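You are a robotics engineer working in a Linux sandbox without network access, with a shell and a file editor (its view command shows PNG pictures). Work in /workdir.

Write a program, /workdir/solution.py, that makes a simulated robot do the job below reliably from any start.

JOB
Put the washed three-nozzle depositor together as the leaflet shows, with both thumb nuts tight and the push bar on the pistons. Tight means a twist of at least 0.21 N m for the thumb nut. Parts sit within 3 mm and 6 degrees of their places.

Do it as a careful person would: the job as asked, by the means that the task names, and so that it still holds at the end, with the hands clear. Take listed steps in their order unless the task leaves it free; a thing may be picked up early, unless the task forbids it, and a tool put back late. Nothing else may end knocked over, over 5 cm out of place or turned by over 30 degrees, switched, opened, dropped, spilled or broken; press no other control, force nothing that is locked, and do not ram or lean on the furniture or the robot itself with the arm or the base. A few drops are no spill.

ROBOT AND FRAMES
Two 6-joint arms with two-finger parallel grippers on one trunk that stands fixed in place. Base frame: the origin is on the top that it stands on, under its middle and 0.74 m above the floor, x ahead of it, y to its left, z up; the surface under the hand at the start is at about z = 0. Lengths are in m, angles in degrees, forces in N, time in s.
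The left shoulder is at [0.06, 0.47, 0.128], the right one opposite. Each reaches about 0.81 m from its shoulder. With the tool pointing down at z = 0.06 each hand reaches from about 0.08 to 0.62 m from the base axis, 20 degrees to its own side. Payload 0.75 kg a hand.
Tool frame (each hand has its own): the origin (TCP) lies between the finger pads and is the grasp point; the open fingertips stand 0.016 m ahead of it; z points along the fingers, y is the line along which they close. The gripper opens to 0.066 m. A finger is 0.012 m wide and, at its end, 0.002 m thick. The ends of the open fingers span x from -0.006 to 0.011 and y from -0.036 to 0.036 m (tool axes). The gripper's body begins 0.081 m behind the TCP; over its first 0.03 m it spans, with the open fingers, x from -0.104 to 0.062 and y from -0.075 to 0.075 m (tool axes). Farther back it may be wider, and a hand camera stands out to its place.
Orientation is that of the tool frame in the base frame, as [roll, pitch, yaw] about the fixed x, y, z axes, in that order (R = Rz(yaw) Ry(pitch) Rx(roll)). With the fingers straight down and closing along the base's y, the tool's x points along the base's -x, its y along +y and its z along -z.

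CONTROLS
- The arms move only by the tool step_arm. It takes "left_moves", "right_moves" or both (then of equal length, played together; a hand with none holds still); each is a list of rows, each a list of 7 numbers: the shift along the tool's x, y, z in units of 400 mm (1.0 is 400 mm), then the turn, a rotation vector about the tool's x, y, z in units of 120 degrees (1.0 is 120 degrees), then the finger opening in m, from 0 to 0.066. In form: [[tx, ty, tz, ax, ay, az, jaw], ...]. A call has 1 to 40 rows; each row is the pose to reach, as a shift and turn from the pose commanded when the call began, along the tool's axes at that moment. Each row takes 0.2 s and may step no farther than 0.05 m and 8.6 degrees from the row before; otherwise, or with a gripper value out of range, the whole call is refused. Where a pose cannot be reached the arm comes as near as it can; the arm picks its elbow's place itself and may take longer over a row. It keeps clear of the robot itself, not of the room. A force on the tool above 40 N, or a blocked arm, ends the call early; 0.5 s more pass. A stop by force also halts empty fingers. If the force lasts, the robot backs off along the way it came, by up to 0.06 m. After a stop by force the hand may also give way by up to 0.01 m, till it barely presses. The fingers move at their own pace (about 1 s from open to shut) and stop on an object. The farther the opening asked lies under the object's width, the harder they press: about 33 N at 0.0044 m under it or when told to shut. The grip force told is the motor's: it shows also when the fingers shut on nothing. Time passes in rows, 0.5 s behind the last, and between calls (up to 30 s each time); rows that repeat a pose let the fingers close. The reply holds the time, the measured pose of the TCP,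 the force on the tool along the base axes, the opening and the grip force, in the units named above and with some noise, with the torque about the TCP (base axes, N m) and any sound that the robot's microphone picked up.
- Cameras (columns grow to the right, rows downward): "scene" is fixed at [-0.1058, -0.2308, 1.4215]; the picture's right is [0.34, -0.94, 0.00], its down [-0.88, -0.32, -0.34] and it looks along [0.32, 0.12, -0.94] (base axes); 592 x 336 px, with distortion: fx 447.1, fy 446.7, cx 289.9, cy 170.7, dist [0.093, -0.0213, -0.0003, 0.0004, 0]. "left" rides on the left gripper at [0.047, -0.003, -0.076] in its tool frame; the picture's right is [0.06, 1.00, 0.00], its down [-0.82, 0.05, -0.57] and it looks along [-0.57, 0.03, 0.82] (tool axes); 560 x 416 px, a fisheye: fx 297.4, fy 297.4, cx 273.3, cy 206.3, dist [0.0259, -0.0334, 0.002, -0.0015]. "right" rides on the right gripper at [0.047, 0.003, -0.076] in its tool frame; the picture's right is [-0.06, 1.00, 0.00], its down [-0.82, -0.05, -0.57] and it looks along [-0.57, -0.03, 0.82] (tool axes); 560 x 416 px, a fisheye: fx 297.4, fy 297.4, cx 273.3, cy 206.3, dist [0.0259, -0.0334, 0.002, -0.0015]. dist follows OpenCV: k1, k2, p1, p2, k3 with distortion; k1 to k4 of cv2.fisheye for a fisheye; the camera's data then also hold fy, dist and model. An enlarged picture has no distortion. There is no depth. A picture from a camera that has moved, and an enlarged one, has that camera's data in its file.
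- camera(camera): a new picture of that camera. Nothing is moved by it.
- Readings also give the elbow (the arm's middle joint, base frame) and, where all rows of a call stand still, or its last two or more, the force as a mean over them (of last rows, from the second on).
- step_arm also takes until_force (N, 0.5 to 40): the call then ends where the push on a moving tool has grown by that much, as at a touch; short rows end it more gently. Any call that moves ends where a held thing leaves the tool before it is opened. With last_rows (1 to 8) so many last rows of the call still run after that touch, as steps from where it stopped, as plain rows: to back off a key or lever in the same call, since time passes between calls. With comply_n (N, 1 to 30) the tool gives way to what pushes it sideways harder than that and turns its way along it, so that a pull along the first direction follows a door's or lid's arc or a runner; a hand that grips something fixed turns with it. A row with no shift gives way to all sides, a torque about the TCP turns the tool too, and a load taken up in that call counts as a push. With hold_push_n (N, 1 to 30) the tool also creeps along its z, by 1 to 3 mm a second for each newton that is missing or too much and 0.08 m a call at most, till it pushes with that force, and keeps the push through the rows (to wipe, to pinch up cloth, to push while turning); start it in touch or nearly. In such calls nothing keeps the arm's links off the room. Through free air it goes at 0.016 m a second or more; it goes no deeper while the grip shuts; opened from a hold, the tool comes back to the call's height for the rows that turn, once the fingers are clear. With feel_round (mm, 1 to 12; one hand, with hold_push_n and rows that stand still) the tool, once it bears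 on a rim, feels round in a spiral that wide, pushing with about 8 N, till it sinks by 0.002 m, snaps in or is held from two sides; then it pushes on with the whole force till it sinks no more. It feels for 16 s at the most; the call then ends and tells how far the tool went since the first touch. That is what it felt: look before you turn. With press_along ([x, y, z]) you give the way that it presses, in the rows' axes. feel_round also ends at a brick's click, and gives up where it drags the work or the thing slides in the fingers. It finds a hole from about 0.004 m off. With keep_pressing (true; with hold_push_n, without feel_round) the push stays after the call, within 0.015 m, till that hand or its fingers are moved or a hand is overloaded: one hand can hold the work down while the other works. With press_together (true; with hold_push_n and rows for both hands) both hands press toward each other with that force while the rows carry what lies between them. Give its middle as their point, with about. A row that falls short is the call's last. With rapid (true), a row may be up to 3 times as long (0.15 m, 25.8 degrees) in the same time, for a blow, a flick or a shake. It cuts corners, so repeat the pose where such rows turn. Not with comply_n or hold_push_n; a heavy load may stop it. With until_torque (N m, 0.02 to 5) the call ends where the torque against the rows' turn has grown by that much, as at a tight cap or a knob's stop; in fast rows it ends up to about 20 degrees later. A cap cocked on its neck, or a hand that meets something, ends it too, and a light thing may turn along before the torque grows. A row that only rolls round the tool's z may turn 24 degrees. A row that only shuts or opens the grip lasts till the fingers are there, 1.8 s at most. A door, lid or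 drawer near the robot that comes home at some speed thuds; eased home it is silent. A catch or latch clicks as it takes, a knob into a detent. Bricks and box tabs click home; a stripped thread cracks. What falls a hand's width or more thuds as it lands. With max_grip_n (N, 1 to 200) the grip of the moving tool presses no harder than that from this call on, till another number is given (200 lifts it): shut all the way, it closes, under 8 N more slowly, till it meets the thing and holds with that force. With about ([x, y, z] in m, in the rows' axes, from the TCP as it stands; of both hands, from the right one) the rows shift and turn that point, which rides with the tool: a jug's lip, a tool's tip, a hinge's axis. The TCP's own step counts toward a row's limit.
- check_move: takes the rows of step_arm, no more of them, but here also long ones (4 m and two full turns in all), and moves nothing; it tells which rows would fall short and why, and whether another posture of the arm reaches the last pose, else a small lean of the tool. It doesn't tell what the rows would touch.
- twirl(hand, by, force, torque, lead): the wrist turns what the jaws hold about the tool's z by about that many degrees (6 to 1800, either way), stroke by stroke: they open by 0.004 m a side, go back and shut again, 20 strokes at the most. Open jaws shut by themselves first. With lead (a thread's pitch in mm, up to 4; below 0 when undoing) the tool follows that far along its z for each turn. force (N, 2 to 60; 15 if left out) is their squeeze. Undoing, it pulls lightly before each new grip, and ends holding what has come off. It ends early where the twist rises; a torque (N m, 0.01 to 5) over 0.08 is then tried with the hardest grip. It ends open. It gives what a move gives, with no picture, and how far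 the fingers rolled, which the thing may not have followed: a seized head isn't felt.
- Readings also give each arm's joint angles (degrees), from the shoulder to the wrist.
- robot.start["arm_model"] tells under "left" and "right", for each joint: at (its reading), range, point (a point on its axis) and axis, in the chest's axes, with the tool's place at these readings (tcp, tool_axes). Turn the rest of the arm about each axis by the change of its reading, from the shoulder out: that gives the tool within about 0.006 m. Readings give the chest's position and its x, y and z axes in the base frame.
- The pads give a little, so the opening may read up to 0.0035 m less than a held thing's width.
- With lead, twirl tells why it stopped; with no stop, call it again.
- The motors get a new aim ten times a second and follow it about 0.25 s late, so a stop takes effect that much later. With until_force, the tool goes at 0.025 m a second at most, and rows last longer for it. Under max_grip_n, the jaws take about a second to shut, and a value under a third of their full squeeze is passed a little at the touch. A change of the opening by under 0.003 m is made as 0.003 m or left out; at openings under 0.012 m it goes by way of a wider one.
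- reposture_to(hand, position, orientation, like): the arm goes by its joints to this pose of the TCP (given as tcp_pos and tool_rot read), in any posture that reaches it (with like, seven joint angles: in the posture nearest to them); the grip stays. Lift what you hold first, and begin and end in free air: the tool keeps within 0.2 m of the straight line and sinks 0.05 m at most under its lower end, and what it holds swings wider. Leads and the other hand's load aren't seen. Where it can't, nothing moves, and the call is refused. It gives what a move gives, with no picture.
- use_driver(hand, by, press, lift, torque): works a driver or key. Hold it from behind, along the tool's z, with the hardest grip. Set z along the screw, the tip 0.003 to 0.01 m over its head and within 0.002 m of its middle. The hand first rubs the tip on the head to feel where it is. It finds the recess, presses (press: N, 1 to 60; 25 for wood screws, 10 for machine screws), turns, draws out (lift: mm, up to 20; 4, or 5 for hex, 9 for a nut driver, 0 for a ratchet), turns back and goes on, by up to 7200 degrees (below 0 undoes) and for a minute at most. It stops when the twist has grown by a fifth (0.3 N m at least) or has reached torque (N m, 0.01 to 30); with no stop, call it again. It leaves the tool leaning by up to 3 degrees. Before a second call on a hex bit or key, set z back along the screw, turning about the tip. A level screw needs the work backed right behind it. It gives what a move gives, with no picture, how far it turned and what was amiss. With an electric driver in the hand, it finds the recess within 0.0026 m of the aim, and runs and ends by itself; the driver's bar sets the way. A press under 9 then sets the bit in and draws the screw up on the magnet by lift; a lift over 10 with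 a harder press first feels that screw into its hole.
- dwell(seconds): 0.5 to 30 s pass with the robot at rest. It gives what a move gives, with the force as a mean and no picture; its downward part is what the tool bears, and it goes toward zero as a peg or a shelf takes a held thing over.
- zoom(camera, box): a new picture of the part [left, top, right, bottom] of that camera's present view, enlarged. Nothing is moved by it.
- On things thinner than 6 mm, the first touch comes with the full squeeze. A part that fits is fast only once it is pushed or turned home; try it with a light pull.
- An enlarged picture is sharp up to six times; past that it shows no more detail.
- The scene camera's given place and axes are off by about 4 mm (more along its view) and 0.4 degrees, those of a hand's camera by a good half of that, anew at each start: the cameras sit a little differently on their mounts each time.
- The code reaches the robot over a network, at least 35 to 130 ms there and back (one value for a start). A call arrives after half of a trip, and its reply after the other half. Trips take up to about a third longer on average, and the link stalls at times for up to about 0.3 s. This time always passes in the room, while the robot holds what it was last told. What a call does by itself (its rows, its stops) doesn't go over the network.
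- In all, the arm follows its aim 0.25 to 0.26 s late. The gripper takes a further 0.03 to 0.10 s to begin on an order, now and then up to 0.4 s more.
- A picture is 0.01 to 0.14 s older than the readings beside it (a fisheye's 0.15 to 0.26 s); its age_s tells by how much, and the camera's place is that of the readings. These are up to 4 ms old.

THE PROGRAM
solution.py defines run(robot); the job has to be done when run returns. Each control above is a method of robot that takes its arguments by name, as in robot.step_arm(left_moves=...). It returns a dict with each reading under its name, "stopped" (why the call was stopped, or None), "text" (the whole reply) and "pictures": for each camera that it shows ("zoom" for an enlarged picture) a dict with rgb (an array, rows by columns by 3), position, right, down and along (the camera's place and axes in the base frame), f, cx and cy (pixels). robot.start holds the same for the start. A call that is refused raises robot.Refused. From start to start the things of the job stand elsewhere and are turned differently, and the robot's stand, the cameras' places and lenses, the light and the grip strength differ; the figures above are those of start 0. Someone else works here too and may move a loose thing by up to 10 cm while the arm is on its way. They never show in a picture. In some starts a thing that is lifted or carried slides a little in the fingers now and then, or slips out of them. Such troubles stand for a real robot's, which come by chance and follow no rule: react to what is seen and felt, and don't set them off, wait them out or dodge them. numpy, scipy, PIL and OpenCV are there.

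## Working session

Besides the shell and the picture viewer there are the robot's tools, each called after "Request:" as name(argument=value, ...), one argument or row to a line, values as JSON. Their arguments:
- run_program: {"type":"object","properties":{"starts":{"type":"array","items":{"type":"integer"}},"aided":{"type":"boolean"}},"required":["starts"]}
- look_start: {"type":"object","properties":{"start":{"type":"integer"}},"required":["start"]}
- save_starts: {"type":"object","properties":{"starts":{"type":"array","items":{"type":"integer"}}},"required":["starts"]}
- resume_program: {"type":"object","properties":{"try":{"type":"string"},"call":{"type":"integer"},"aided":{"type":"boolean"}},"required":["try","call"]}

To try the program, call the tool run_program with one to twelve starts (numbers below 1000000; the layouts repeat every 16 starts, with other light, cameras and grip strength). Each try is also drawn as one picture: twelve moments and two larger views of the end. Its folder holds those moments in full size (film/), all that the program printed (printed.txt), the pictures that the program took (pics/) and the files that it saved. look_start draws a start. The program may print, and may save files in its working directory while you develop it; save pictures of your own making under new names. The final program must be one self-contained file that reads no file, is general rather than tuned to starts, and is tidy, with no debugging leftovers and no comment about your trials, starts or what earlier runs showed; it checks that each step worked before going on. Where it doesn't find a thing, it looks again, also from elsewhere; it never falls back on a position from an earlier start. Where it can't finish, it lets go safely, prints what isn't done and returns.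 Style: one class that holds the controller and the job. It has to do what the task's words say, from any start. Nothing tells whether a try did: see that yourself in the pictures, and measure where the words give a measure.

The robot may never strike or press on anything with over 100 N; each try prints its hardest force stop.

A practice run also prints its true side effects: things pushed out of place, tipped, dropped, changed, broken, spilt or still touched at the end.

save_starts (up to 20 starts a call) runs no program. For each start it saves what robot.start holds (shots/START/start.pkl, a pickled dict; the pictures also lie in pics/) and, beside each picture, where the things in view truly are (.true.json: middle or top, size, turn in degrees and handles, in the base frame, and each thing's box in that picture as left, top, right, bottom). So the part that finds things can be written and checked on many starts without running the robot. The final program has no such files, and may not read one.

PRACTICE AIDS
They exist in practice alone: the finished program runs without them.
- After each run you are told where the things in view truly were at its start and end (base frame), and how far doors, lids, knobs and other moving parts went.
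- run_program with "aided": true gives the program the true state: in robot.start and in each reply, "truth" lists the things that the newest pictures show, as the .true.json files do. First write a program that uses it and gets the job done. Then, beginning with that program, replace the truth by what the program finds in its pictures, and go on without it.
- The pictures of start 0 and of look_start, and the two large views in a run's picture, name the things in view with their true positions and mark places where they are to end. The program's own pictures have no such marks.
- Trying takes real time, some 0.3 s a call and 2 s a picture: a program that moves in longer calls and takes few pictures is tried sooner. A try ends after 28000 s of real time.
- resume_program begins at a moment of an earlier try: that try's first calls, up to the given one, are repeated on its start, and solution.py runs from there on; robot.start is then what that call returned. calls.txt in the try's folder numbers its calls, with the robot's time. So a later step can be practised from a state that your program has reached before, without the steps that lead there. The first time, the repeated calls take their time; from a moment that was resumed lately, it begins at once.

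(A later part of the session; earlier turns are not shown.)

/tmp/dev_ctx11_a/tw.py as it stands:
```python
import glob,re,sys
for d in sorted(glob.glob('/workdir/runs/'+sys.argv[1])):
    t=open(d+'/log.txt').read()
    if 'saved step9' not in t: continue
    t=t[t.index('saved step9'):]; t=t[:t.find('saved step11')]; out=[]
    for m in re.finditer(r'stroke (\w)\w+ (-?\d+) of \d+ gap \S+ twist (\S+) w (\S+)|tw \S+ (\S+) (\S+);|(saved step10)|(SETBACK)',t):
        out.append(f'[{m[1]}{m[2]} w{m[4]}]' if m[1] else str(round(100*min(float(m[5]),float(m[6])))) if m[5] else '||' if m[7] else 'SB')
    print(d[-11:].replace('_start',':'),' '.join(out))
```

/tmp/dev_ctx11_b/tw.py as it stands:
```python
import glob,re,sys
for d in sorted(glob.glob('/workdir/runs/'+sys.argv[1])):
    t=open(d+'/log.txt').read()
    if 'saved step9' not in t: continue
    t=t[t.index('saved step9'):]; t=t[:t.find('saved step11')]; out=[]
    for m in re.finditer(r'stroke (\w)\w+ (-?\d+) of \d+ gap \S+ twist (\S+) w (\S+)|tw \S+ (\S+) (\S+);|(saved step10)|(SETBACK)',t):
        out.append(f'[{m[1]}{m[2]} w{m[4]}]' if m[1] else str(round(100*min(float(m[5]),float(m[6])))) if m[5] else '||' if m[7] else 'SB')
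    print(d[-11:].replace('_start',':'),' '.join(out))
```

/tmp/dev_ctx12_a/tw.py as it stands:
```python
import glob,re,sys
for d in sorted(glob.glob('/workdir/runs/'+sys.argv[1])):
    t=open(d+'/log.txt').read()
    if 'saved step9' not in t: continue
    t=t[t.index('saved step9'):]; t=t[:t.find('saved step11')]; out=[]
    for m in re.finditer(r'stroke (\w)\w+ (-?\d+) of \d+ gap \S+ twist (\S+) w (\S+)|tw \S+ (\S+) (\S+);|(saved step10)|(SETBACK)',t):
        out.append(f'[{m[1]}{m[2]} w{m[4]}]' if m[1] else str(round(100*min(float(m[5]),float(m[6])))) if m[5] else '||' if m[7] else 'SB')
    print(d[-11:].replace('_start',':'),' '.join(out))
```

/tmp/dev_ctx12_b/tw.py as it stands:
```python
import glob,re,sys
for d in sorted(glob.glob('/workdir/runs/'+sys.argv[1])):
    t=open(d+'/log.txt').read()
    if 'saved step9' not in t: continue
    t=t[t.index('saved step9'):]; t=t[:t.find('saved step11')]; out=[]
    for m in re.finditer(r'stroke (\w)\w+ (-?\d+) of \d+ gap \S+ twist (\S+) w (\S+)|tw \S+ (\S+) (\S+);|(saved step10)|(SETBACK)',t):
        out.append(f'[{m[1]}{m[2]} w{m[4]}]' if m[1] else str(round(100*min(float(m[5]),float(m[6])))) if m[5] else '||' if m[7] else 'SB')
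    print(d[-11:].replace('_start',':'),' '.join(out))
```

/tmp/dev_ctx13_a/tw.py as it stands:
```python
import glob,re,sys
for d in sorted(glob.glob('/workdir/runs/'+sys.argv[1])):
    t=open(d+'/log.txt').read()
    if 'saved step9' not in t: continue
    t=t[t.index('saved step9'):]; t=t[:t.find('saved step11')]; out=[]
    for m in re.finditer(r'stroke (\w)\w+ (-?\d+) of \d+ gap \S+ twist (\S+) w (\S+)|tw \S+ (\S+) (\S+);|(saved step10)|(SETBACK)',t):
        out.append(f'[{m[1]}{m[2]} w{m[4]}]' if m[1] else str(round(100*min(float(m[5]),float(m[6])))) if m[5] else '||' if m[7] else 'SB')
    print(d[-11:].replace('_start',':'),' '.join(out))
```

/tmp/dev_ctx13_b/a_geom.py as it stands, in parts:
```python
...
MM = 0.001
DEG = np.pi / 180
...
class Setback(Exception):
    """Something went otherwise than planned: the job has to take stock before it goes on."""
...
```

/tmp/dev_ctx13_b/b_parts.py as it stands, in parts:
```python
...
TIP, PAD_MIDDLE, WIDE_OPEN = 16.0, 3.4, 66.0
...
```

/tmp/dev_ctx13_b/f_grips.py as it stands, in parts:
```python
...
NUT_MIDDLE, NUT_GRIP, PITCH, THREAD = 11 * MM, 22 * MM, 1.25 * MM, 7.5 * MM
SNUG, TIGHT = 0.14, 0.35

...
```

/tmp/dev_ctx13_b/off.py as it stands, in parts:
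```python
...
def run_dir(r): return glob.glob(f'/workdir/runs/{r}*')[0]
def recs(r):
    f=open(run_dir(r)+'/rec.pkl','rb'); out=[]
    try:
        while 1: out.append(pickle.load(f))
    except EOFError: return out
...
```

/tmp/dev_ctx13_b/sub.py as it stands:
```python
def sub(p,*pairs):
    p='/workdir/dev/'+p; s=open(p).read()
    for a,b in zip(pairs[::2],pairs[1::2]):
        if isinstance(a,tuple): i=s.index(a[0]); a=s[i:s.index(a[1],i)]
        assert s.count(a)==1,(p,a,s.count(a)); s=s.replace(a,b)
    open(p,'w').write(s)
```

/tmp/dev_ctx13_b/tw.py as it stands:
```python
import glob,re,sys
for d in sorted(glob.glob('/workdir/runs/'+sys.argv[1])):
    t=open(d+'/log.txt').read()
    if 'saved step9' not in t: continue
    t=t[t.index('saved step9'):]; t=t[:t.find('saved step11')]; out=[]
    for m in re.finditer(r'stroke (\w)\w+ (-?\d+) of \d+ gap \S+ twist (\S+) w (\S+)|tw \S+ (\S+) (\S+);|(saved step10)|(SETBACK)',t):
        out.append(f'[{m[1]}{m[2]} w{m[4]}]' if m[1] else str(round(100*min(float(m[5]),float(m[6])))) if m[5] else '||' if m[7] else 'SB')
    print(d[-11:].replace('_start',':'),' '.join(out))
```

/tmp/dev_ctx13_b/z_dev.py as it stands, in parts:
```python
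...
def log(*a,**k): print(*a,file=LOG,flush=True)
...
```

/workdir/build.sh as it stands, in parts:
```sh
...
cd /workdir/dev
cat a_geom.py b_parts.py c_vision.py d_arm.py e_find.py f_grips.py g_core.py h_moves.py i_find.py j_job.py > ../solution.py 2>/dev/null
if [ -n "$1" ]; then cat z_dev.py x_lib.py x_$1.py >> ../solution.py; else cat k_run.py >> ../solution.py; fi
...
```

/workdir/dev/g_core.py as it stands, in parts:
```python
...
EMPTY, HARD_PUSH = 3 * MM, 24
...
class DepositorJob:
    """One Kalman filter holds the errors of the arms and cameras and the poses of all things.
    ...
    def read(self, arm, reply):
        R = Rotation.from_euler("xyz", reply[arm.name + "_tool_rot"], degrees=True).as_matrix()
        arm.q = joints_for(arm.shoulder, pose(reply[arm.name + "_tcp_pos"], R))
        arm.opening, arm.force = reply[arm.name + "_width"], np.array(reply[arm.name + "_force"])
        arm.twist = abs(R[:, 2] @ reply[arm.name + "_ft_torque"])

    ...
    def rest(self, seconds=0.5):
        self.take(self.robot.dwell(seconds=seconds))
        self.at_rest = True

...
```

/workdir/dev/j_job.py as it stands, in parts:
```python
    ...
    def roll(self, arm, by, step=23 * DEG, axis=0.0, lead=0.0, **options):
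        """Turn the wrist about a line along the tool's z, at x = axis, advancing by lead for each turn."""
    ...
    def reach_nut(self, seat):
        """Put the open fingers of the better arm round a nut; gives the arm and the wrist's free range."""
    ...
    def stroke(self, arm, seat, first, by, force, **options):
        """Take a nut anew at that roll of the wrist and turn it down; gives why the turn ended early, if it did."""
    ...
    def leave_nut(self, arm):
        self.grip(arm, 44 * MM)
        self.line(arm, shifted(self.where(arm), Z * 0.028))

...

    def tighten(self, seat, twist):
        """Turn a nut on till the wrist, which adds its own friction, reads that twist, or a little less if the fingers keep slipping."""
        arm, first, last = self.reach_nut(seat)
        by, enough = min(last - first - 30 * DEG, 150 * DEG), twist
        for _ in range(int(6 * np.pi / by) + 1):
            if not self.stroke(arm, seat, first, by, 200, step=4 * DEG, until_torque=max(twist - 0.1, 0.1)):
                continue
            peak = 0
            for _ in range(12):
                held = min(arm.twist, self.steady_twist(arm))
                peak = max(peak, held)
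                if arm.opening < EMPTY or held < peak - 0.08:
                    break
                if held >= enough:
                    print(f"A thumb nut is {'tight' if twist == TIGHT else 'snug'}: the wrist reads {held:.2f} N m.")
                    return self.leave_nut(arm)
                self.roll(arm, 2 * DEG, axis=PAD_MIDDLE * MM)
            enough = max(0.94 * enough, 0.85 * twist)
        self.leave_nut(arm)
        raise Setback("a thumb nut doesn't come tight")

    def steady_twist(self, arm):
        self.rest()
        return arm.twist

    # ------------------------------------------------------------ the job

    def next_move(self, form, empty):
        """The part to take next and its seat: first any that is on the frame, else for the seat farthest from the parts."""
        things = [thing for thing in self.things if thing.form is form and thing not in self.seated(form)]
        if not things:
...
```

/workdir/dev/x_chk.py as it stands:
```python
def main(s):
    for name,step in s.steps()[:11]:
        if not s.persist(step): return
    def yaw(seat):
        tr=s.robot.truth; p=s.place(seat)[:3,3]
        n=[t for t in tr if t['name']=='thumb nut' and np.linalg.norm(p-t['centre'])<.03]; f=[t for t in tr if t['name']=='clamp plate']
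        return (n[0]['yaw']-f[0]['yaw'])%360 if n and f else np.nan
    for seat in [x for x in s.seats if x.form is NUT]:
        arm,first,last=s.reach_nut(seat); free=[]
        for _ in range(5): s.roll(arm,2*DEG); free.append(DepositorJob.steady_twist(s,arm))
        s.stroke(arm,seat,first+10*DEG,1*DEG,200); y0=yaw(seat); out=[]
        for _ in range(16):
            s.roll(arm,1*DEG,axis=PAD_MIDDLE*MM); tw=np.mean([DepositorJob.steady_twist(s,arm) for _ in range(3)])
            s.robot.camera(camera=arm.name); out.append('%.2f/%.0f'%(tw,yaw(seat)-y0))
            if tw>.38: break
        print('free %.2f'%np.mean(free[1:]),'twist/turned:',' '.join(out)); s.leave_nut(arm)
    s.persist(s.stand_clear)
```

Request:
run_program(
  starts=[81,65,71,83],
  aided=true,
)

```text
start 81: the program ran to its end; ended at 1090 s after 838 calls; force stops 0; side effects: none; picture: runs/055_start81/film.png
truly, at the start (base frame, m): depositor frame middle [0.242, 0.025, 0.086], turned -92.0 degrees; depositor nozzle middle [0.322, 0.354, 0.04], turned -87.0 degrees; depositor barrel middle [0.409, 0.463, 0.019], turned 1.0 degrees; depositor piston middle [0.375, -0.05, 0.011], turned 179.0 degrees; depositor nozzle middle [0.325, 0.292, 0.04], turned -87.0 degrees; depositor barrel middle [0.502, 0.258, 0.019], turned -89.0 degrees; depositor piston middle [0.423, -0.216, 0.074], turned 93.0 degrees; depositor nozzle middle [0.329, 0.231, 0.04], turned -87.0 degrees; depositor barrel middle [0.245, 0.212, 0.048], turned 126.0 degrees; depositor piston middle [0.451, -0.375, 0.074], turned 35.0 degrees; clamp plate middle [0.264, -0.276, 0.024], turned -84.0 degrees; push bar middle [0.34, -0.268, 0.027], turned -84.0 degrees; thumb nut middle [0.302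, 0.413, 0.009], turned -69.0 degrees; thumb nut middle [0.385, 0.34, 0.017], turned 89.0 degrees; piston drainer middle [0.336, -0.268, 0.01], turned -84.0 degrees; barrel drainer middle [0.337, 0.293, 0.024], turned -87.0 degrees
truly, at the end (base frame, m): depositor frame middle [0.241, 0.029, 0.086], turned -90.0 degrees; depositor nozzle middle [0.24, -0.028, 0.054], turned -74.0 degrees; depositor barrel middle [0.24, 0.029, 0.102], turned 0.0 degrees; depositor piston middle [0.375, -0.05, 0.011], turned 179.0 degrees; depositor barrel middle [0.241, 0.084, 0.102], turned 60.0 degrees; depositor piston middle [0.423, -0.216, 0.074], turned 93.0 degrees; depositor nozzle middle [0.241, 0.084, 0.054], turned -102.0 degrees; depositor barrel middle [0.241, -0.029, 0.102], turned 78.0 degrees; depositor piston middle [0.451, -0.374, 0.074], turned 35.0 degrees; clamp plate middle [0.241, 0.029, 0.146], turned 90.0 degrees; push bar middle [0.34, -0.268, 0.027], turned -84.0 degrees; thumb nut middle [0.241, 0.131, 0.158], turned -90.0 degrees; thumb nut middle [0.24, -0.073, 0.158], turned -94.0 degrees; barrel drainer middle [0.335, 0.293, 0.024], turned -87.0 degrees; piston drainer middle [0.336, -0.268, 0.01], turned -84.0 degrees
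A thumb nut is snug: the wrist reads 0.14 N m.
A thumb nut is tight: the wrist reads 0.36 N m.
A thumb nut is tight: the wrist reads 0.33 N m.
free 0.03 twist/turned: 0.24/-1 0.25/-1 0.25/-1 0.21/-1 0.22/-2 0.20/-2 0.20/-2 0.19/-2 0.19/-2 0.20/-2 0.17/-2 0.16/-2 0.11/-2 0.14/-2 0.02/-2 0.01/-2
free 0.00 twist/turned: 0.21/0 0.20/0 0.18/0 0.18/0 0.16/-1 0.15/-1 0.13/-1 0.11/-1 0.10/-1 0.10/-1 0.01/-1 0.03/0 0.05/0 0.14/0 0.21/-1 0.31/-1

start 65: the program ran to its end; ended at 1036 s after 820 calls; force stops 0; side effects: none; picture: runs/055_start65/film.png
truly, at the start (base frame, m): depositor frame middle [0.242, 0.025, 0.086], turned -92.0 degrees; depositor nozzle middle [0.322, 0.354, 0.04], turned -87.0 degrees; depositor barrel middle [0.409, 0.463, 0.019], turned 1.0 degrees; depositor piston middle [0.375, -0.05, 0.011], turned 179.0 degrees; depositor nozzle middle [0.325, 0.292, 0.04], turned -87.0 degrees; depositor barrel middle [0.502, 0.258, 0.019], turned -89.0 degrees; depositor piston middle [0.423, -0.216, 0.074], turned 93.0 degrees; depositor nozzle middle [0.329, 0.231, 0.04], turned -87.0 degrees; depositor barrel middle [0.245, 0.212, 0.048], turned 126.0 degrees; depositor piston middle [0.451, -0.375, 0.074], turned 35.0 degrees; clamp plate middle [0.264, -0.276, 0.024], turned -84.0 degrees; push bar middle [0.34, -0.268, 0.027], turned -84.0 degrees; thumb nut middle [0.302, 0.413, 0.009], turned -69.0 degrees; thumb nut middle [0.385, 0.34, 0.017], turned 89.0 degrees; piston drainer middle [0.336, -0.268, 0.01], turned -84.0 degrees; barrel drainer middle [0.337, 0.293, 0.024], turned -87.0 degrees
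truly, at the end (base frame, m): depositor frame middle [0.242, 0.032, 0.086], turned -89.0 degrees; depositor nozzle middle [0.244, -0.024, 0.054], turned -35.0 degrees; depositor barrel middle [0.241, 0.032, 0.102], turned 1.0 degrees; depositor piston middle [0.375, -0.05, 0.011], turned 179.0 degrees; depositor nozzle middle [0.242, 0.032, 0.054], turned -116.0 degrees; depositor barrel middle [0.242, 0.087, 0.102], turned 61.0 degrees; depositor piston middle [0.423, -0.215, 0.074], turned 93.0 degrees; depositor nozzle middle [0.241, 0.088, 0.054], turned -96.0 degrees; depositor barrel middle [0.245, -0.024, 0.102], turned 138.0 degrees; depositor piston middle [0.451, -0.374, 0.074], turned 35.0 degrees; clamp plate middle [0.242, 0.032, 0.146], turned 91.0 degrees; push bar middle [0.34, -0.268, 0.027], turned -84.0 degrees; thumb nut middle [0.239, 0.134, 0.158], turned -84.0 degrees; thumb nut middle [0.245, -0.07, 0.158], turned -102.0 degrees; barrel drainer middle [0.336, 0.294, 0.024], turned -87.0 degrees; piston drainer middle [0.336, -0.268, 0.01], turned -84.0 degrees
A thumb nut is snug: the wrist reads 0.17 N m.
A thumb nut is tight: the wrist reads 0.40 N m.
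A thumb nut is tight: the wrist reads 0.44 N m.
free 0.04 twist/turned: 0.12/0 0.11/0 0.09/0 0.06/0 0.01/0 0.04/0 0.08/0 0.15/0 0.18/0 0.26/-1 0.28/-1 0.30/-2 0.32/-3 0.37/-4 0.29/-5 0.32/-6
free 0.02 twist/turned: 0.31/-1 0.31/-1 0.29/-1 0.26/-1 0.26/-2 0.24/-2 0.23/-2 0.24/-2 0.25/-2 0.19/-2 0.20/-2 0.21/-2 0.18/-2 0.13/-2 0.13/-2 0.13/-2

start 71: the program ran to its end; ended at 1037 s after 855 calls; force stops 0; side effects: none; picture: runs/055_start71/film.png
truly, at the start (base frame, m): depositor frame middle [0.233, 0.014, 0.086], turned 6.0 degrees; depositor nozzle middle [0.328, 0.362, 0.04], turned -90.0 degrees; depositor barrel middle [0.265, 0.452, 0.019], turned 1.0 degrees; depositor piston middle [0.352, -0.375, 0.074], turned -16.0 degrees; depositor nozzle middle [0.328, 0.3, 0.04], turned -90.0 degrees; depositor barrel middle [0.408, 0.3, 0.048], turned -90.0 degrees; depositor piston middle [0.406, -0.15, 0.074], turned -91.0 degrees; depositor nozzle middle [0.328, 0.238, 0.04], turned -90.0 degrees; depositor barrel middle [0.497, 0.23, 0.02], turned 90.0 degrees; depositor piston middle [0.434, -0.316, 0.074], turned 178.0 degrees; clamp plate middle [0.267, -0.255, 0.024], turned -93.0 degrees; push bar middle [0.343, -0.259, 0.027], turned -93.0 degrees; thumb nut middle [0.445, 0.382, 0.017], turned -60.0 degrees; thumb nut middle [0.333, 0.191, 0.01], turned -42.0 degrees; depositor leaflet middle [0.602, -0.009, 0.133], turned -90.0 degrees; piston drainer middle [0.339, -0.259, 0.01], turned -93.0 degrees
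truly, at the end (base frame, m): depositor frame middle [0.24, 0.009, 0.086], turned 37.0 degrees; depositor nozzle middle [0.241, 0.009, 0.054], turned -111.0 degrees; depositor barrel middle [0.285, 0.042, 0.102], turned 97.0 degrees; depositor piston middle [0.352, -0.375, 0.074], turned -16.0 degrees; depositor nozzle middle [0.196, -0.025, 0.054], turned -65.0 degrees; depositor barrel middle [0.195, -0.025, 0.102], turned -35.0 degrees; depositor piston middle [0.406, -0.15, 0.074], turned -91.0 degrees; depositor nozzle middle [0.285, 0.042, 0.054], turned 97.0 degrees; depositor barrel middle [0.241, 0.009, 0.102], turned 118.0 degrees; depositor piston middle [0.434, -0.316, 0.074], turned 178.0 degrees; clamp plate middle [0.239, 0.009, 0.146], turned -143.0 degrees; push bar middle [0.343, -0.259, 0.027], turned -93.0 degrees; thumb nut middle [0.159, -0.052, 0.158], turned -125.0 degrees; thumb nut middle [0.321, 0.071, 0.158], turned -123.0 degrees; barrel drainer middle [0.334, 0.303, 0.024], turned -93.0 degrees; piston drainer middle [0.339, -0.259, 0.01], turned -93.0 degrees
A thumb nut is snug: the wrist reads 0.19 N m.
A thumb nut is tight: the wrist reads 0.36 N m.
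A thumb nut is tight: the wrist reads 0.46 N m.
free 0.05 twist/turned: 0.14/0 0.11/0 0.09/0 0.08/0 0.04/0 0.03/0 0.04/0 0.05/0 0.01/0 0.12/0 0.15/0 0.23/0 0.26/0 0.33/-1 0.28/-1 0.31/-3
free 0.04 twist/turned: 0.21/0 0.17/0 0.15/0 0.12/0 0.10/0 0.08/0 0.06/0 0.03/0 0.03/0 0.07/0 0.07/0 0.04/0 0.01/0 0.16/0 0.25/0 0.35/0

start 83: the program ran to its end; ended at 1077 s after 855 calls; force stops 0; side effects: none; picture: runs/055_start83/film.png
truly, at the start (base frame, m): depositor frame middle [0.319, 0.038, 0.086], turned -64.0 degrees; depositor nozzle middle [0.328, 0.362, 0.04], turned -90.0 degrees; depositor barrel middle [0.408, 0.367, 0.048], turned -90.0 degrees; depositor piston middle [0.351, -0.455, 0.011], turned 179.0 degrees; depositor nozzle middle [0.328, 0.3, 0.04], turned -90.0 degrees; depositor barrel middle [0.439, 0.274, 0.048], turned -61.0 degrees; depositor piston middle [0.443, -0.236, 0.074], turned 156.0 degrees; depositor nozzle middle [0.328, 0.238, 0.04], turned -90.0 degrees; depositor barrel middle [0.236, 0.279, 0.048], turned 15.0 degrees; depositor piston middle [0.421, -0.36, 0.074], turned 165.0 degrees; clamp plate middle [0.268, -0.25, 0.024], turned -89.0 degrees; push bar middle [0.344, -0.249, 0.027], turned -89.0 degrees; thumb nut middle [0.262, 0.34, 0.017], turned -90.0 degrees; thumb nut middle [0.246, 0.41, 0.01], turned -30.0 degrees; piston drainer middle [0.34, -0.249, 0.01], turned -89.0 degrees; depositor leaflet middle [0.602, 0.032, 0.133], turned -97.0 degrees
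truly, at the end (base frame, m): depositor frame middle [0.203, 0.027, 0.086], turned -63.0 degrees; depositor nozzle middle [0.178, 0.077, 0.054], turned -108.0 degrees; depositor barrel middle [0.204, 0.027, 0.102], turned -150.0 degrees; depositor piston middle [0.351, -0.455, 0.011], turned 179.0 degrees; depositor nozzle middle [0.228, -0.023, 0.054], turned 115.0 degrees; depositor barrel middle [0.228, -0.023, 0.102], turned -109.0 degrees; depositor nozzle middle [0.203, 0.027, 0.054], turned -154.0 degrees; depositor barrel middle [0.178, 0.077, 0.102], turned -15.0 degrees; depositor piston middle [0.421, -0.36, 0.074], turned 165.0 degrees; clamp plate middle [0.203, 0.026, 0.146], turned 117.0 degrees; push bar middle [0.344, -0.249, 0.027], turned -89.0 degrees; thumb nut middle [0.249, -0.063, 0.158], turned -1.0 degrees; thumb nut middle [0.156, 0.118, 0.158], turned 108.0 degrees; barrel drainer middle [0.337, 0.3, 0.024], turned -91.0 degrees; piston drainer middle [0.34, -0.249, 0.01], turned -89.0 degrees
A thumb nut is snug: the wrist reads 0.15 N m.
A thumb nut is tight: the wrist reads 0.36 N m.
A thumb nut is tight: the wrist reads 0.36 N m.
free 0.02 twist/turned: 0.19/0 0.31/-1 0.28/358 0.31/357 0.31/357 0.33/356 0.33/355 0.28/354 0.26/354 0.28/353 0.32/353 0.29/352 0.27/351 0.31/351 0.31/350 0.30/350
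free 0.02 twist/turned: 0.14/0 0.12/0 0.07/0 0.05/0 0.02/0 0.11/0 0.15/0 0.23/0 0.29/0 0.36/-1 0.38/-2 0.42/-3
```

```bash
cd /workdir; cat > dev/sg.py <<'EOF'
exec(open('/workdir/dev/off.py').read())
import re
for r in sys.argv[1:]:
    t=open(run_dir(r)+'/log.txt').read(); marks={int(a):b for a,b in re.findall(r'\[(\d+) t\d+ r\d+ c\d+\] saved step(\d+)',t)}
    w={int(a):b for a,b in re.findall(r'\[(\d+) t\d+ r\d+ c\d+\] stroke .* w (\S+)',t)}
    n0=min(k for k,v in marks.items() if v=='8'); out=[]; X_=[]; on=False; print(r,marks)
    for x in recs(r):
        if x['n']<n0: continue
        tw=x['M'][2]; d=(x['aim'][5]-x['q'][5])/DEG
        for k in list(marks):
            if n0<k<x['n']: out.append('\n||'); del marks[k]
        if x['n'] in w: on=True; q0=x['q'][5]; out.append(f"[{x['n']}{x['arm'][0]} w{w[x['n']]}]")
        if 'max_grip_n' in x['o']: on=False
        if on:
            out.append('%d:%d'%(round((x['q'][5]-q0)/DEG),round(100*tw)))
    print(' '.join(out))
EOF
python3 dev/sg.py 055_start81 055_start65 055_start71 055_start83
```

```text
055_start81 {40: '2', 155: '3', 254: '4', 291: '5', 380: '6', 459: '7', 536: '8', 554: '9', 588: '10', 622: '11', 838: '12'}
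[549r w28.6] 0:-10 1:14 
|| [571l w27.1] 0:14 [581l w26.5] 0:-20 0:21 2:42 
|| [605r w28.6] 0:-35 0:13 [615r w28.6] 0:-27 0:20 1:41 
|| [646l w28.6] 0:27 0:29 2:27 2:26 4:30 5:24 6:25 7:23 8:22 9:18 10:27 11:25 12:17 13:18 14:16 16:-1 17:3 [755r w28.3] 0:11 0:30 2:23 3:19 4:18 5:19 6:20 7:18 8:13 9:12 10:11 12:8 13:4 13:3 14:19 15:27 16:40
055_start65 {40: '2', 149: '3', 244: '4', 277: '5', 369: '6', 446: '7', 530: '8', 552: '9', 585: '10', 606: '11', 820: '12'}
[545r w28.5] 0:-3 0:13 3:16 
|| [566l w26.6] 0:29 [576l w26.4] 0:-32 0:24 1:38 3:43 
|| [599r w28.3] 0:-22 0:26 1:48 
|| [631l w27.8] 0:14 1:16 2:16 3:15 4:10 5:9 6:5 7:11 7:21 8:22 9:33 10:40 11:39 12:44 13:41 14:36 15:42 [737r w28.5] 0:27 1:37 2:36 3:34 4:35 5:29 6:30 7:28 8:25 9:27 10:22 11:20 12:20 13:19 15:20 16:19 17:16
055_start71 {40: '1', 88: '2', 197: '3', 291: '4', 330: '5', 399: '6', 479: '7', 562: '8', 581: '9', 614: '10', 636: '11', 855: '12'}
[576l w28.4] 0:-12 0:22 
|| [595r w26.5] 0:35 [603r w26.5] 0:-29 0:24 1:38 3:34 5:41 
|| [629l w26.5] 0:-32 -1:20 0:44 
|| [662r w28.1] 0:18 1:16 2:17 4:11 4:12 6:6 7:7 8:3 9:-2 10:3 11:16 11:18 12:26 13:36 13:40 14:40 16:45 [772l w28.1] 0:25 1:24 2:22 3:21 4:15 5:13 6:11 8:8 9:4 10:5 11:-2 12:-3 12:14 14:3 14:21 15:30 15:38
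055_start83 {40: '1', 65: '2', 184: '3', 285: '4', 322: '5', 426: '6', 510: '7', 590: '8', 611: '9', 641: '10', 660: '11', 855: '12'}
[604r w28.5] 0:-11 1:19 2:17 
|| [628l w28.5] 0:-17 0:29 2:43 4:40 6:39 8:45 
|| [657r w28.1] 0:-35 
|| [684l w28.5] 0:22 1:25 1:45 2:44 3:42 4:38 5:42 6:42 7:42 8:39 9:39 10:43 11:48 12:37 13:43 14:33 15:37 [792r w27.8] 0:17 1:12 2:14 3:12 4:6 5:3 6:19 7:21 7:26 8:31 9:43 10:47 11:52
```

```bash
cd /workdir; for s in 81 65 71 83; do echo $s; awk '/saved step8/{f=1} f' runs/055_start$s/log.txt | grep -o "stroke.*\|saved step.*" | sed -E 's/stroke (.)\w+ /\1/; s/ of [0-9]+ gap \S+//; s/\[.*\] tilt//' | tr '\n' ';'; echo; done
```

```text
81
saved step8.pkl;r137 twist 0.11 w 28.6   0 yaw 43.0;saved step9.pkl;l150 twist 0.14 w 27.1 ;l29 twist 0.20 w 26.5   0 yaw -78.0;saved step10.pkl;r5 twist 0.36 w 28.6   0 yaw -93.0;r-1 twist 0.29 w 28.6   0 yaw -93.0;saved step11.pkl;l0 twist 0.27 w 28.6   0 yaw -88.0;r0 twist 0.08 w 28.3   0 yaw -93.0;saved step12.pkl;
65
saved step8.pkl;r142 twist 0.04 w 28.5   0 yaw 44.0;saved step9.pkl;l149 twist 0.29 w 26.6   0 yaw 54.0;l17 twist 0.31 w 26.4   0 yaw -72.0;saved step10.pkl;r2 twist 0.24 w 28.3   0 yaw -100.0;saved step11.pkl;l0 twist 0.14 w 27.8   0 yaw -78.0;r0 twist 0.28 w 28.5   0 yaw -100.0;saved step12.pkl;
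71
saved step8.pkl;l138 twist 0.14 w 28.4   0 yaw 14.0;saved step9.pkl;r148 twist 0.35 w 26.5   0 yaw 13.0;r18 twist 0.29 w 26.5   0 yaw -113.0;saved step10.pkl;l27 twist 0.34 w 26.5   0 yaw -122.0;saved step11.pkl;r0 twist 0.17 w 28.1   0 yaw -123.0;l0 twist 0.21 w 28.1   0 yaw -123.0;saved step12.pkl;
83
saved step8.pkl;r130 twist 0.11 w 28.5   0 yaw 132.0;saved step9.pkl;l92 twist 0.19 w 28.5   0 yaw -143.0;saved step10.pkl;r3 twist 0.36 w 28.1   0 yaw 0.0;saved step11.pkl;l-0 twist 0.21 w 28.5   0 yaw 118.0;r1 twist 0.18 w 27.8   0 yaw 2.0;saved step12.pkl;
```

```bash
cd /workdir; python3 - <<'EOF'
exec(open('/workdir/dev/sub.py').read())
sub('g_core.py','arm.twist = abs(R[:, 2] @ reply[arm.name + "_ft_torque"])','arm.twist = -R[:, 2] @ reply[arm.name + "_ft_torque"]')
sub('f_grips.py','SNUG, TIGHT = 0.14, 0.35','SNUG, TIGHT = 0.12, 0.36  # As the wrist reads them, with its own friction.')
sub('j_job.py',('    def tighten(','    # ------------------------------------------------------------ the job'),
'''    def tighten(self, seat, twist):
        """Turn a nut on till it steadily bears that twist, or a little less if the fingers keep slipping over its lobes."""
        arm, first, last = self.reach_nut(seat)
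        by, enough = min(last - first - 30 * DEG, 150 * DEG), twist
        for phase in np.radians((0, 10, 20) * (int(2 * np.pi / by) + 2)):
            if not self.stroke(arm, seat, first + phase, by - phase, 200, step=4 * DEG, until_torque=max(twist - 0.1, 0.1)):
                continue
            peak = 0
            for _ in range(12):
                self.roll(arm, 2 * DEG, axis=PAD_MIDDLE * MM)
                held = self.steady_twist(arm)
                peak = max(peak, held)
                if arm.opening < EMPTY or held < peak - 0.08:
                    break
                if held >= enough:
                    print(f"A thumb nut is {'tight' if twist == TIGHT else 'snug'}: the wrist reads {held:.2f} N m.")
                    return self.leave_nut(arm)
            enough = max(0.96 * enough, 0.78 * twist)
        self.leave_nut(arm)
        raise Setback("a thumb nut doesn't come tight")

    def steady_twist(self, arm):
        """The mean twist against a tightening turn, with the hand at rest."""
        readings = []
        for _ in range(3):
            self.rest()
            readings.append(arm.twist)
        return np.mean(readings)

''')
sub('x_chk.py',"tw=np.mean([DepositorJob.steady_twist(s,arm) for _ in range(3)])","tw=DepositorJob.steady_twist(s,arm)","yaw(seat)-y0))","(yaw(seat)-y0+180)%360-180))","s.roll(arm,1*DEG,axis","s.roll(arm,2*DEG,axis","tw>.38","tw>.42")
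EOF
grep -l -i crack runs/*/log.txt | head; ./build.sh chk
```

```text
(no output)
```

Request:
run_program(
  starts=[65,83,72,74],
  aided=true,
)

```text
start 65: the program ran to its end; ended at 1505 s after 1028 calls; force stops 0; side effects: none; picture: runs/056_start65/film.png
truly, at the start (base frame, m): depositor frame middle [0.242, 0.025, 0.086], turned -92.0 degrees; depositor nozzle middle [0.322, 0.354, 0.04], turned -87.0 degrees; depositor barrel middle [0.409, 0.463, 0.019], turned 1.0 degrees; depositor piston middle [0.375, -0.05, 0.011], turned 179.0 degrees; depositor nozzle middle [0.325, 0.292, 0.04], turned -87.0 degrees; depositor barrel middle [0.502, 0.258, 0.019], turned -89.0 degrees; depositor piston middle [0.423, -0.216, 0.074], turned 93.0 degrees; depositor nozzle middle [0.329, 0.231, 0.04], turned -87.0 degrees; depositor barrel middle [0.245, 0.212, 0.048], turned 126.0 degrees; depositor piston middle [0.451, -0.375, 0.074], turned 35.0 degrees; clamp plate middle [0.264, -0.276, 0.024], turned -84.0 degrees; push bar middle [0.34, -0.268, 0.027], turned -84.0 degrees; thumb nut middle [0.302, 0.413, 0.009], turned -69.0 degrees; thumb nut middle [0.385, 0.34, 0.017], turned 89.0 degrees; piston drainer middle [0.336, -0.268, 0.01], turned -84.0 degrees; barrel drainer middle [0.337, 0.293, 0.024], turned -87.0 degrees
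truly, at the end (base frame, m): depositor frame middle [0.241, 0.028, 0.086], turned -91.0 degrees; depositor nozzle middle [0.241, -0.028, 0.054], turned -57.0 degrees; depositor barrel middle [0.24, 0.028, 0.102], turned -1.0 degrees; depositor piston middle [0.375, -0.05, 0.011], turned 179.0 degrees; depositor nozzle middle [0.241, 0.028, 0.054], turned -117.0 degrees; depositor barrel middle [0.242, 0.083, 0.102], turned 60.0 degrees; depositor piston middle [0.423, -0.216, 0.074], turned 93.0 degrees; depositor nozzle middle [0.242, 0.084, 0.054], turned -102.0 degrees; depositor barrel middle [0.241, -0.029, 0.102], turned 135.0 degrees; depositor piston middle [0.451, -0.374, 0.074], turned 35.0 degrees; clamp plate middle [0.242, 0.028, 0.146], turned 89.0 degrees; push bar middle [0.34, -0.268, 0.027], turned -84.0 degrees; thumb nut middle [0.24, -0.074, 0.158], turned -116.0 degrees; thumb nut middle [0.242, 0.13, 0.158], turned -8.0 degrees; barrel drainer middle [0.335, 0.294, 0.024], turned -87.0 degrees; piston drainer middle [0.336, -0.268, 0.01], turned -84.0 degrees
Setback: the thumb nut is no longer where it was.
Setback: a thumb nut is out of reach.
A thumb nut is snug: the wrist reads 0.12 N m.
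A thumb nut is tight: the wrist reads 0.36 N m.
A thumb nut is tight: the wrist reads 0.47 N m.
free 0.05 twist/turned: 0.22/0 0.24/0 0.18/0 0.16/0 0.09/0 -0.02/0 0.05/0 0.18/0 0.35/-1 0.36/-3 0.35/-5 0.38/-6 0.37/-9 0.38/-11 0.40/-12 0.42/-14
free 0.02 twist/turned: 0.45/-1

start 83: the program ran to its end; ended at 1125 s after 886 calls; force stops 0; side effects: none; picture: runs/056_start83/film.png
truly, at the start (base frame, m): depositor frame middle [0.319, 0.038, 0.086], turned -64.0 degrees; depositor nozzle middle [0.328, 0.362, 0.04], turned -90.0 degrees; depositor barrel middle [0.408, 0.367, 0.048], turned -90.0 degrees; depositor piston middle [0.351, -0.455, 0.011], turned 179.0 degrees; depositor nozzle middle [0.328, 0.3, 0.04], turned -90.0 degrees; depositor barrel middle [0.439, 0.274, 0.048], turned -61.0 degrees; depositor piston middle [0.443, -0.236, 0.074], turned 156.0 degrees; depositor nozzle middle [0.328, 0.238, 0.04], turned -90.0 degrees; depositor barrel middle [0.236, 0.279, 0.048], turned 15.0 degrees; depositor piston middle [0.421, -0.36, 0.074], turned 165.0 degrees; clamp plate middle [0.268, -0.25, 0.024], turned -89.0 degrees; push bar middle [0.344, -0.249, 0.027], turned -89.0 degrees; thumb nut middle [0.262, 0.34, 0.017], turned -90.0 degrees; thumb nut middle [0.246, 0.41, 0.01], turned -30.0 degrees; piston drainer middle [0.34, -0.249, 0.01], turned -89.0 degrees; depositor leaflet middle [0.602, 0.032, 0.133], turned -97.0 degrees
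truly, at the end (base frame, m): depositor frame middle [0.189, 0.037, 0.086], turned -66.0 degrees; depositor nozzle middle [0.166, 0.088, 0.054], turned -95.0 degrees; depositor barrel middle [0.212, -0.015, 0.102], turned -154.0 degrees; depositor piston middle [0.351, -0.455, 0.011], turned 179.0 degrees; depositor nozzle middle [0.212, -0.014, 0.054], turned 116.0 degrees; depositor barrel middle [0.188, 0.038, 0.102], turned -122.0 degrees; depositor nozzle middle [0.188, 0.038, 0.054], turned -154.0 degrees; depositor barrel middle [0.167, 0.089, 0.102], turned -22.0 degrees; depositor piston middle [0.421, -0.36, 0.074], turned 165.0 degrees; clamp plate middle [0.19, 0.037, 0.146], turned 114.0 degrees; push bar middle [0.344, -0.249, 0.027], turned -89.0 degrees; thumb nut middle [0.231, -0.055, 0.158], turned -22.0 degrees; thumb nut middle [0.146, 0.13, 0.158], turned 61.0 degrees; barrel drainer middle [0.339, 0.301, 0.024], turned -90.0 degrees; piston drainer middle [0.34, -0.249, 0.01], turned -89.0 degrees
A thumb nut is snug: the wrist reads 0.16 N m.
A thumb nut is tight: the wrist reads 0.38 N m.
A thumb nut is tight: the wrist reads 0.48 N m.
free 0.03 twist/turned: 0.41/-1 0.42/-3 0.39/-3 0.37/-4 0.37/-5 0.35/-5 0.33/-6 0.29/-6 0.29/-6 0.28/-7 0.28/-7 0.23/-7 0.03/-7 0.01/-7 0.01/-7 0.06/-7
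free 0.03 twist/turned: 0.48/-1

start 72: the program ran to its end; ended at 1054 s after 912 calls; force stops 0; side effects: none; picture: runs/056_start72/film.png
truly, at the start (base frame, m): depositor frame middle [0.339, 0.053, 0.086], turned -158.0 degrees; depositor nozzle middle [0.327, 0.347, 0.04], turned -89.0 degrees; depositor barrel middle [0.478, 0.451, 0.02], turned -173.0 degrees; depositor piston middle [0.34, -0.13, 0.074], turned -131.0 degrees; depositor nozzle middle [0.328, 0.285, 0.04], turned -89.0 degrees; depositor barrel middle [0.408, 0.287, 0.048], turned -89.0 degrees; depositor piston middle [0.412, -0.25, 0.074], turned -90.0 degrees; depositor nozzle middle [0.33, 0.224, 0.04], turned -89.0 degrees; depositor barrel middle [0.482, 0.234, 0.043], turned -96.0 degrees; depositor piston middle [0.446, -0.371, 0.074], turned -72.0 degrees; clamp plate middle [0.268, -0.25, 0.024], turned -90.0 degrees; push bar middle [0.344, -0.25, 0.027], turned -90.0 degrees; thumb nut middle [0.255, 0.393, 0.012], turned -161.0 degrees; thumb nut middle [0.272, 0.307, 0.017], turned -175.0 degrees; piston drainer middle [0.34, -0.25, 0.01], turned -90.0 degrees; depositor leaflet middle [0.587, 0.095, 0.133], turned -91.0 degrees
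truly, at the end (base frame, m): depositor frame middle [0.268, 0.056, 0.086], turned -160.0 degrees; depositor nozzle middle [0.268, 0.056, 0.054], turned -156.0 degrees; depositor barrel middle [0.32, 0.077, 0.102], turned 107.0 degrees; depositor piston middle [0.34, -0.13, 0.074], turned -131.0 degrees; depositor nozzle middle [0.32, 0.076, 0.054], turned -157.0 degrees; depositor barrel middle [0.216, 0.036, 0.102], turned 172.0 degrees; depositor piston middle [0.412, -0.25, 0.074], turned -90.0 degrees; depositor nozzle middle [0.215, 0.036, 0.054], turned -68.0 degrees; depositor barrel middle [0.267, 0.056, 0.102], turned 154.0 degrees; depositor piston middle [0.446, -0.371, 0.074], turned -72.0 degrees; clamp plate middle [0.268, 0.056, 0.146], turned 20.0 degrees; push bar middle [0.344, -0.25, 0.027], turned -90.0 degrees; thumb nut middle [0.363, 0.092, 0.158], turned 13.0 degrees; thumb nut middle [0.172, 0.021, 0.158], turned 111.0 degrees; barrel drainer middle [0.337, 0.287, 0.024], turned -89.0 degrees; piston drainer middle [0.34, -0.25, 0.01], turned -90.0 degrees
A thumb nut is snug: the wrist reads 0.12 N m.
A thumb nut is tight: the wrist reads 0.35 N m.
A thumb nut is tight: the wrist reads 0.37 N m.
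free 0.02 twist/turned: 0.22/0 0.20/-1 0.18/-1 0.17/-1 0.02/-1 0.02/-1 0.12/-1 0.23/-1 0.35/-1 0.37/-2 0.39/-3 0.38/-5 0.41/-7 0.42/-9 0.41/-11 0.42/-12
free 0.03 twist/turned: 0.23/0 0.19/0 0.13/0 0.10/0 0.06/0 0.20/0 0.32/0 0.42/-1

start 74: the program ran to its end; ended at 1133 s after 906 calls; force stops 0; side effects: none; picture: runs/056_start74/film.png
truly, at the start (base frame, m): depositor frame middle [0.242, 0.029, 0.086], turned 34.0 degrees; depositor nozzle middle [0.328, 0.362, 0.04], turned -90.0 degrees; depositor barrel middle [0.513, 0.376, 0.019], turned -93.0 degrees; depositor piston middle [0.414, -0.13, 0.074], turned 93.0 degrees; depositor nozzle middle [0.328, 0.3, 0.04], turned -90.0 degrees; depositor barrel middle [0.408, 0.3, 0.048], turned -90.0 degrees; depositor piston middle [0.54, -0.342, 0.011], turned 90.0 degrees; depositor nozzle middle [0.328, 0.239, 0.04], turned -90.0 degrees; depositor barrel middle [0.408, 0.233, 0.048], turned -90.0 degrees; depositor piston middle [0.4, -0.353, 0.074], turned 84.0 degrees; clamp plate middle [0.265, -0.25, 0.024], turned -89.0 degrees; push bar middle [0.341, -0.249, 0.027], turned -89.0 degrees; thumb nut middle [0.22, 0.378, 0.01], turned -128.0 degrees; thumb nut middle [0.249, 0.287, 0.017], turned -156.0 degrees; piston drainer middle [0.337, -0.249, 0.01], turned -89.0 degrees; barrel drainer middle [0.34, 0.3, 0.024], turned -90.0 degrees
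truly, at the end (base frame, m): depositor frame middle [0.242, 0.038, 0.086], turned 38.0 degrees; depositor nozzle middle [0.199, 0.004, 0.054], turned -65.0 degrees; depositor barrel middle [0.286, 0.072, 0.102], turned -112.0 degrees; depositor piston middle [0.414, -0.13, 0.074], turned 93.0 degrees; depositor nozzle middle [0.286, 0.073, 0.054], turned -176.0 degrees; depositor barrel middle [0.243, 0.037, 0.102], turned -159.0 degrees; depositor piston middle [0.54, -0.342, 0.011], turned 90.0 degrees; depositor nozzle middle [0.242, 0.038, 0.054], turned -155.0 degrees; depositor barrel middle [0.199, 0.003, 0.102], turned 176.0 degrees; depositor piston middle [0.4, -0.353, 0.074], turned 84.0 degrees; clamp plate middle [0.243, 0.038, 0.146], turned 38.0 degrees; push bar middle [0.341, -0.249, 0.027], turned -89.0 degrees; thumb nut middle [0.322, 0.101, 0.158], turned 140.0 degrees; thumb nut middle [0.162, -0.025, 0.158], turned 140.0 degrees; barrel drainer middle [0.338, 0.301, 0.024], turned -90.0 degrees; piston drainer middle [0.337, -0.249, 0.01], turned -89.0 degrees
A thumb nut is snug: the wrist reads 0.12 N m.
A thumb nut is tight: the wrist reads 0.38 N m.
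A thumb nut is tight: the wrist reads 0.42 N m.
free 0.05 twist/turned: 0.05/0 0.02/0 0.16/0 0.31/0 0.36/-2 0.38/-3 0.39/-5 0.40/-7 0.38/-9 0.38/-10 0.43/-12
free 0.02 twist/turned: 0.35/0 0.31/0 0.23/0 0.01/0 0.01/0 0.02/0 0.03/0 0.11/0 0.20/0 0.30/0 0.37/0 0.36/0 0.43/-1
```

```bash
cd /workdir; python3 dev/tw.py '056_*'; grep -i -c "crack" runs/056_*/log.txt; grep -h -i "sound" runs/056_*/log.txt | cut -c1-200 | head -5
```

```text
056:65 [l124 w28.5] 20 22 27 25 27 28 25 27 25 24 24 19 [l14 w26.4] 10 36 || [r3 w26.6] 11 47
056:72 [l130 w28.4] 12 30 29 28 30 31 26 24 23 [l16 w26.4] 12 33 35 || [l3 w28.4] 12 31 28 23 19 [l14 w26.4] -4 37
056:74 [r150 w26.5] [r40 w26.5] 13 30 31 32 33 36 36 38 || [l2 w28.6] 15 42
056:83 [l133 w28.5] 22 32 30 32 31 29 32 35 33 29 28 26 [l2 w28.1] 9 38 || [r1 w26.6] 24 48
runs/056_start65/log.txt:0
runs/056_start72/log.txt:0
runs/056_start74/log.txt:0
runs/056_start83/log.txt:0
```

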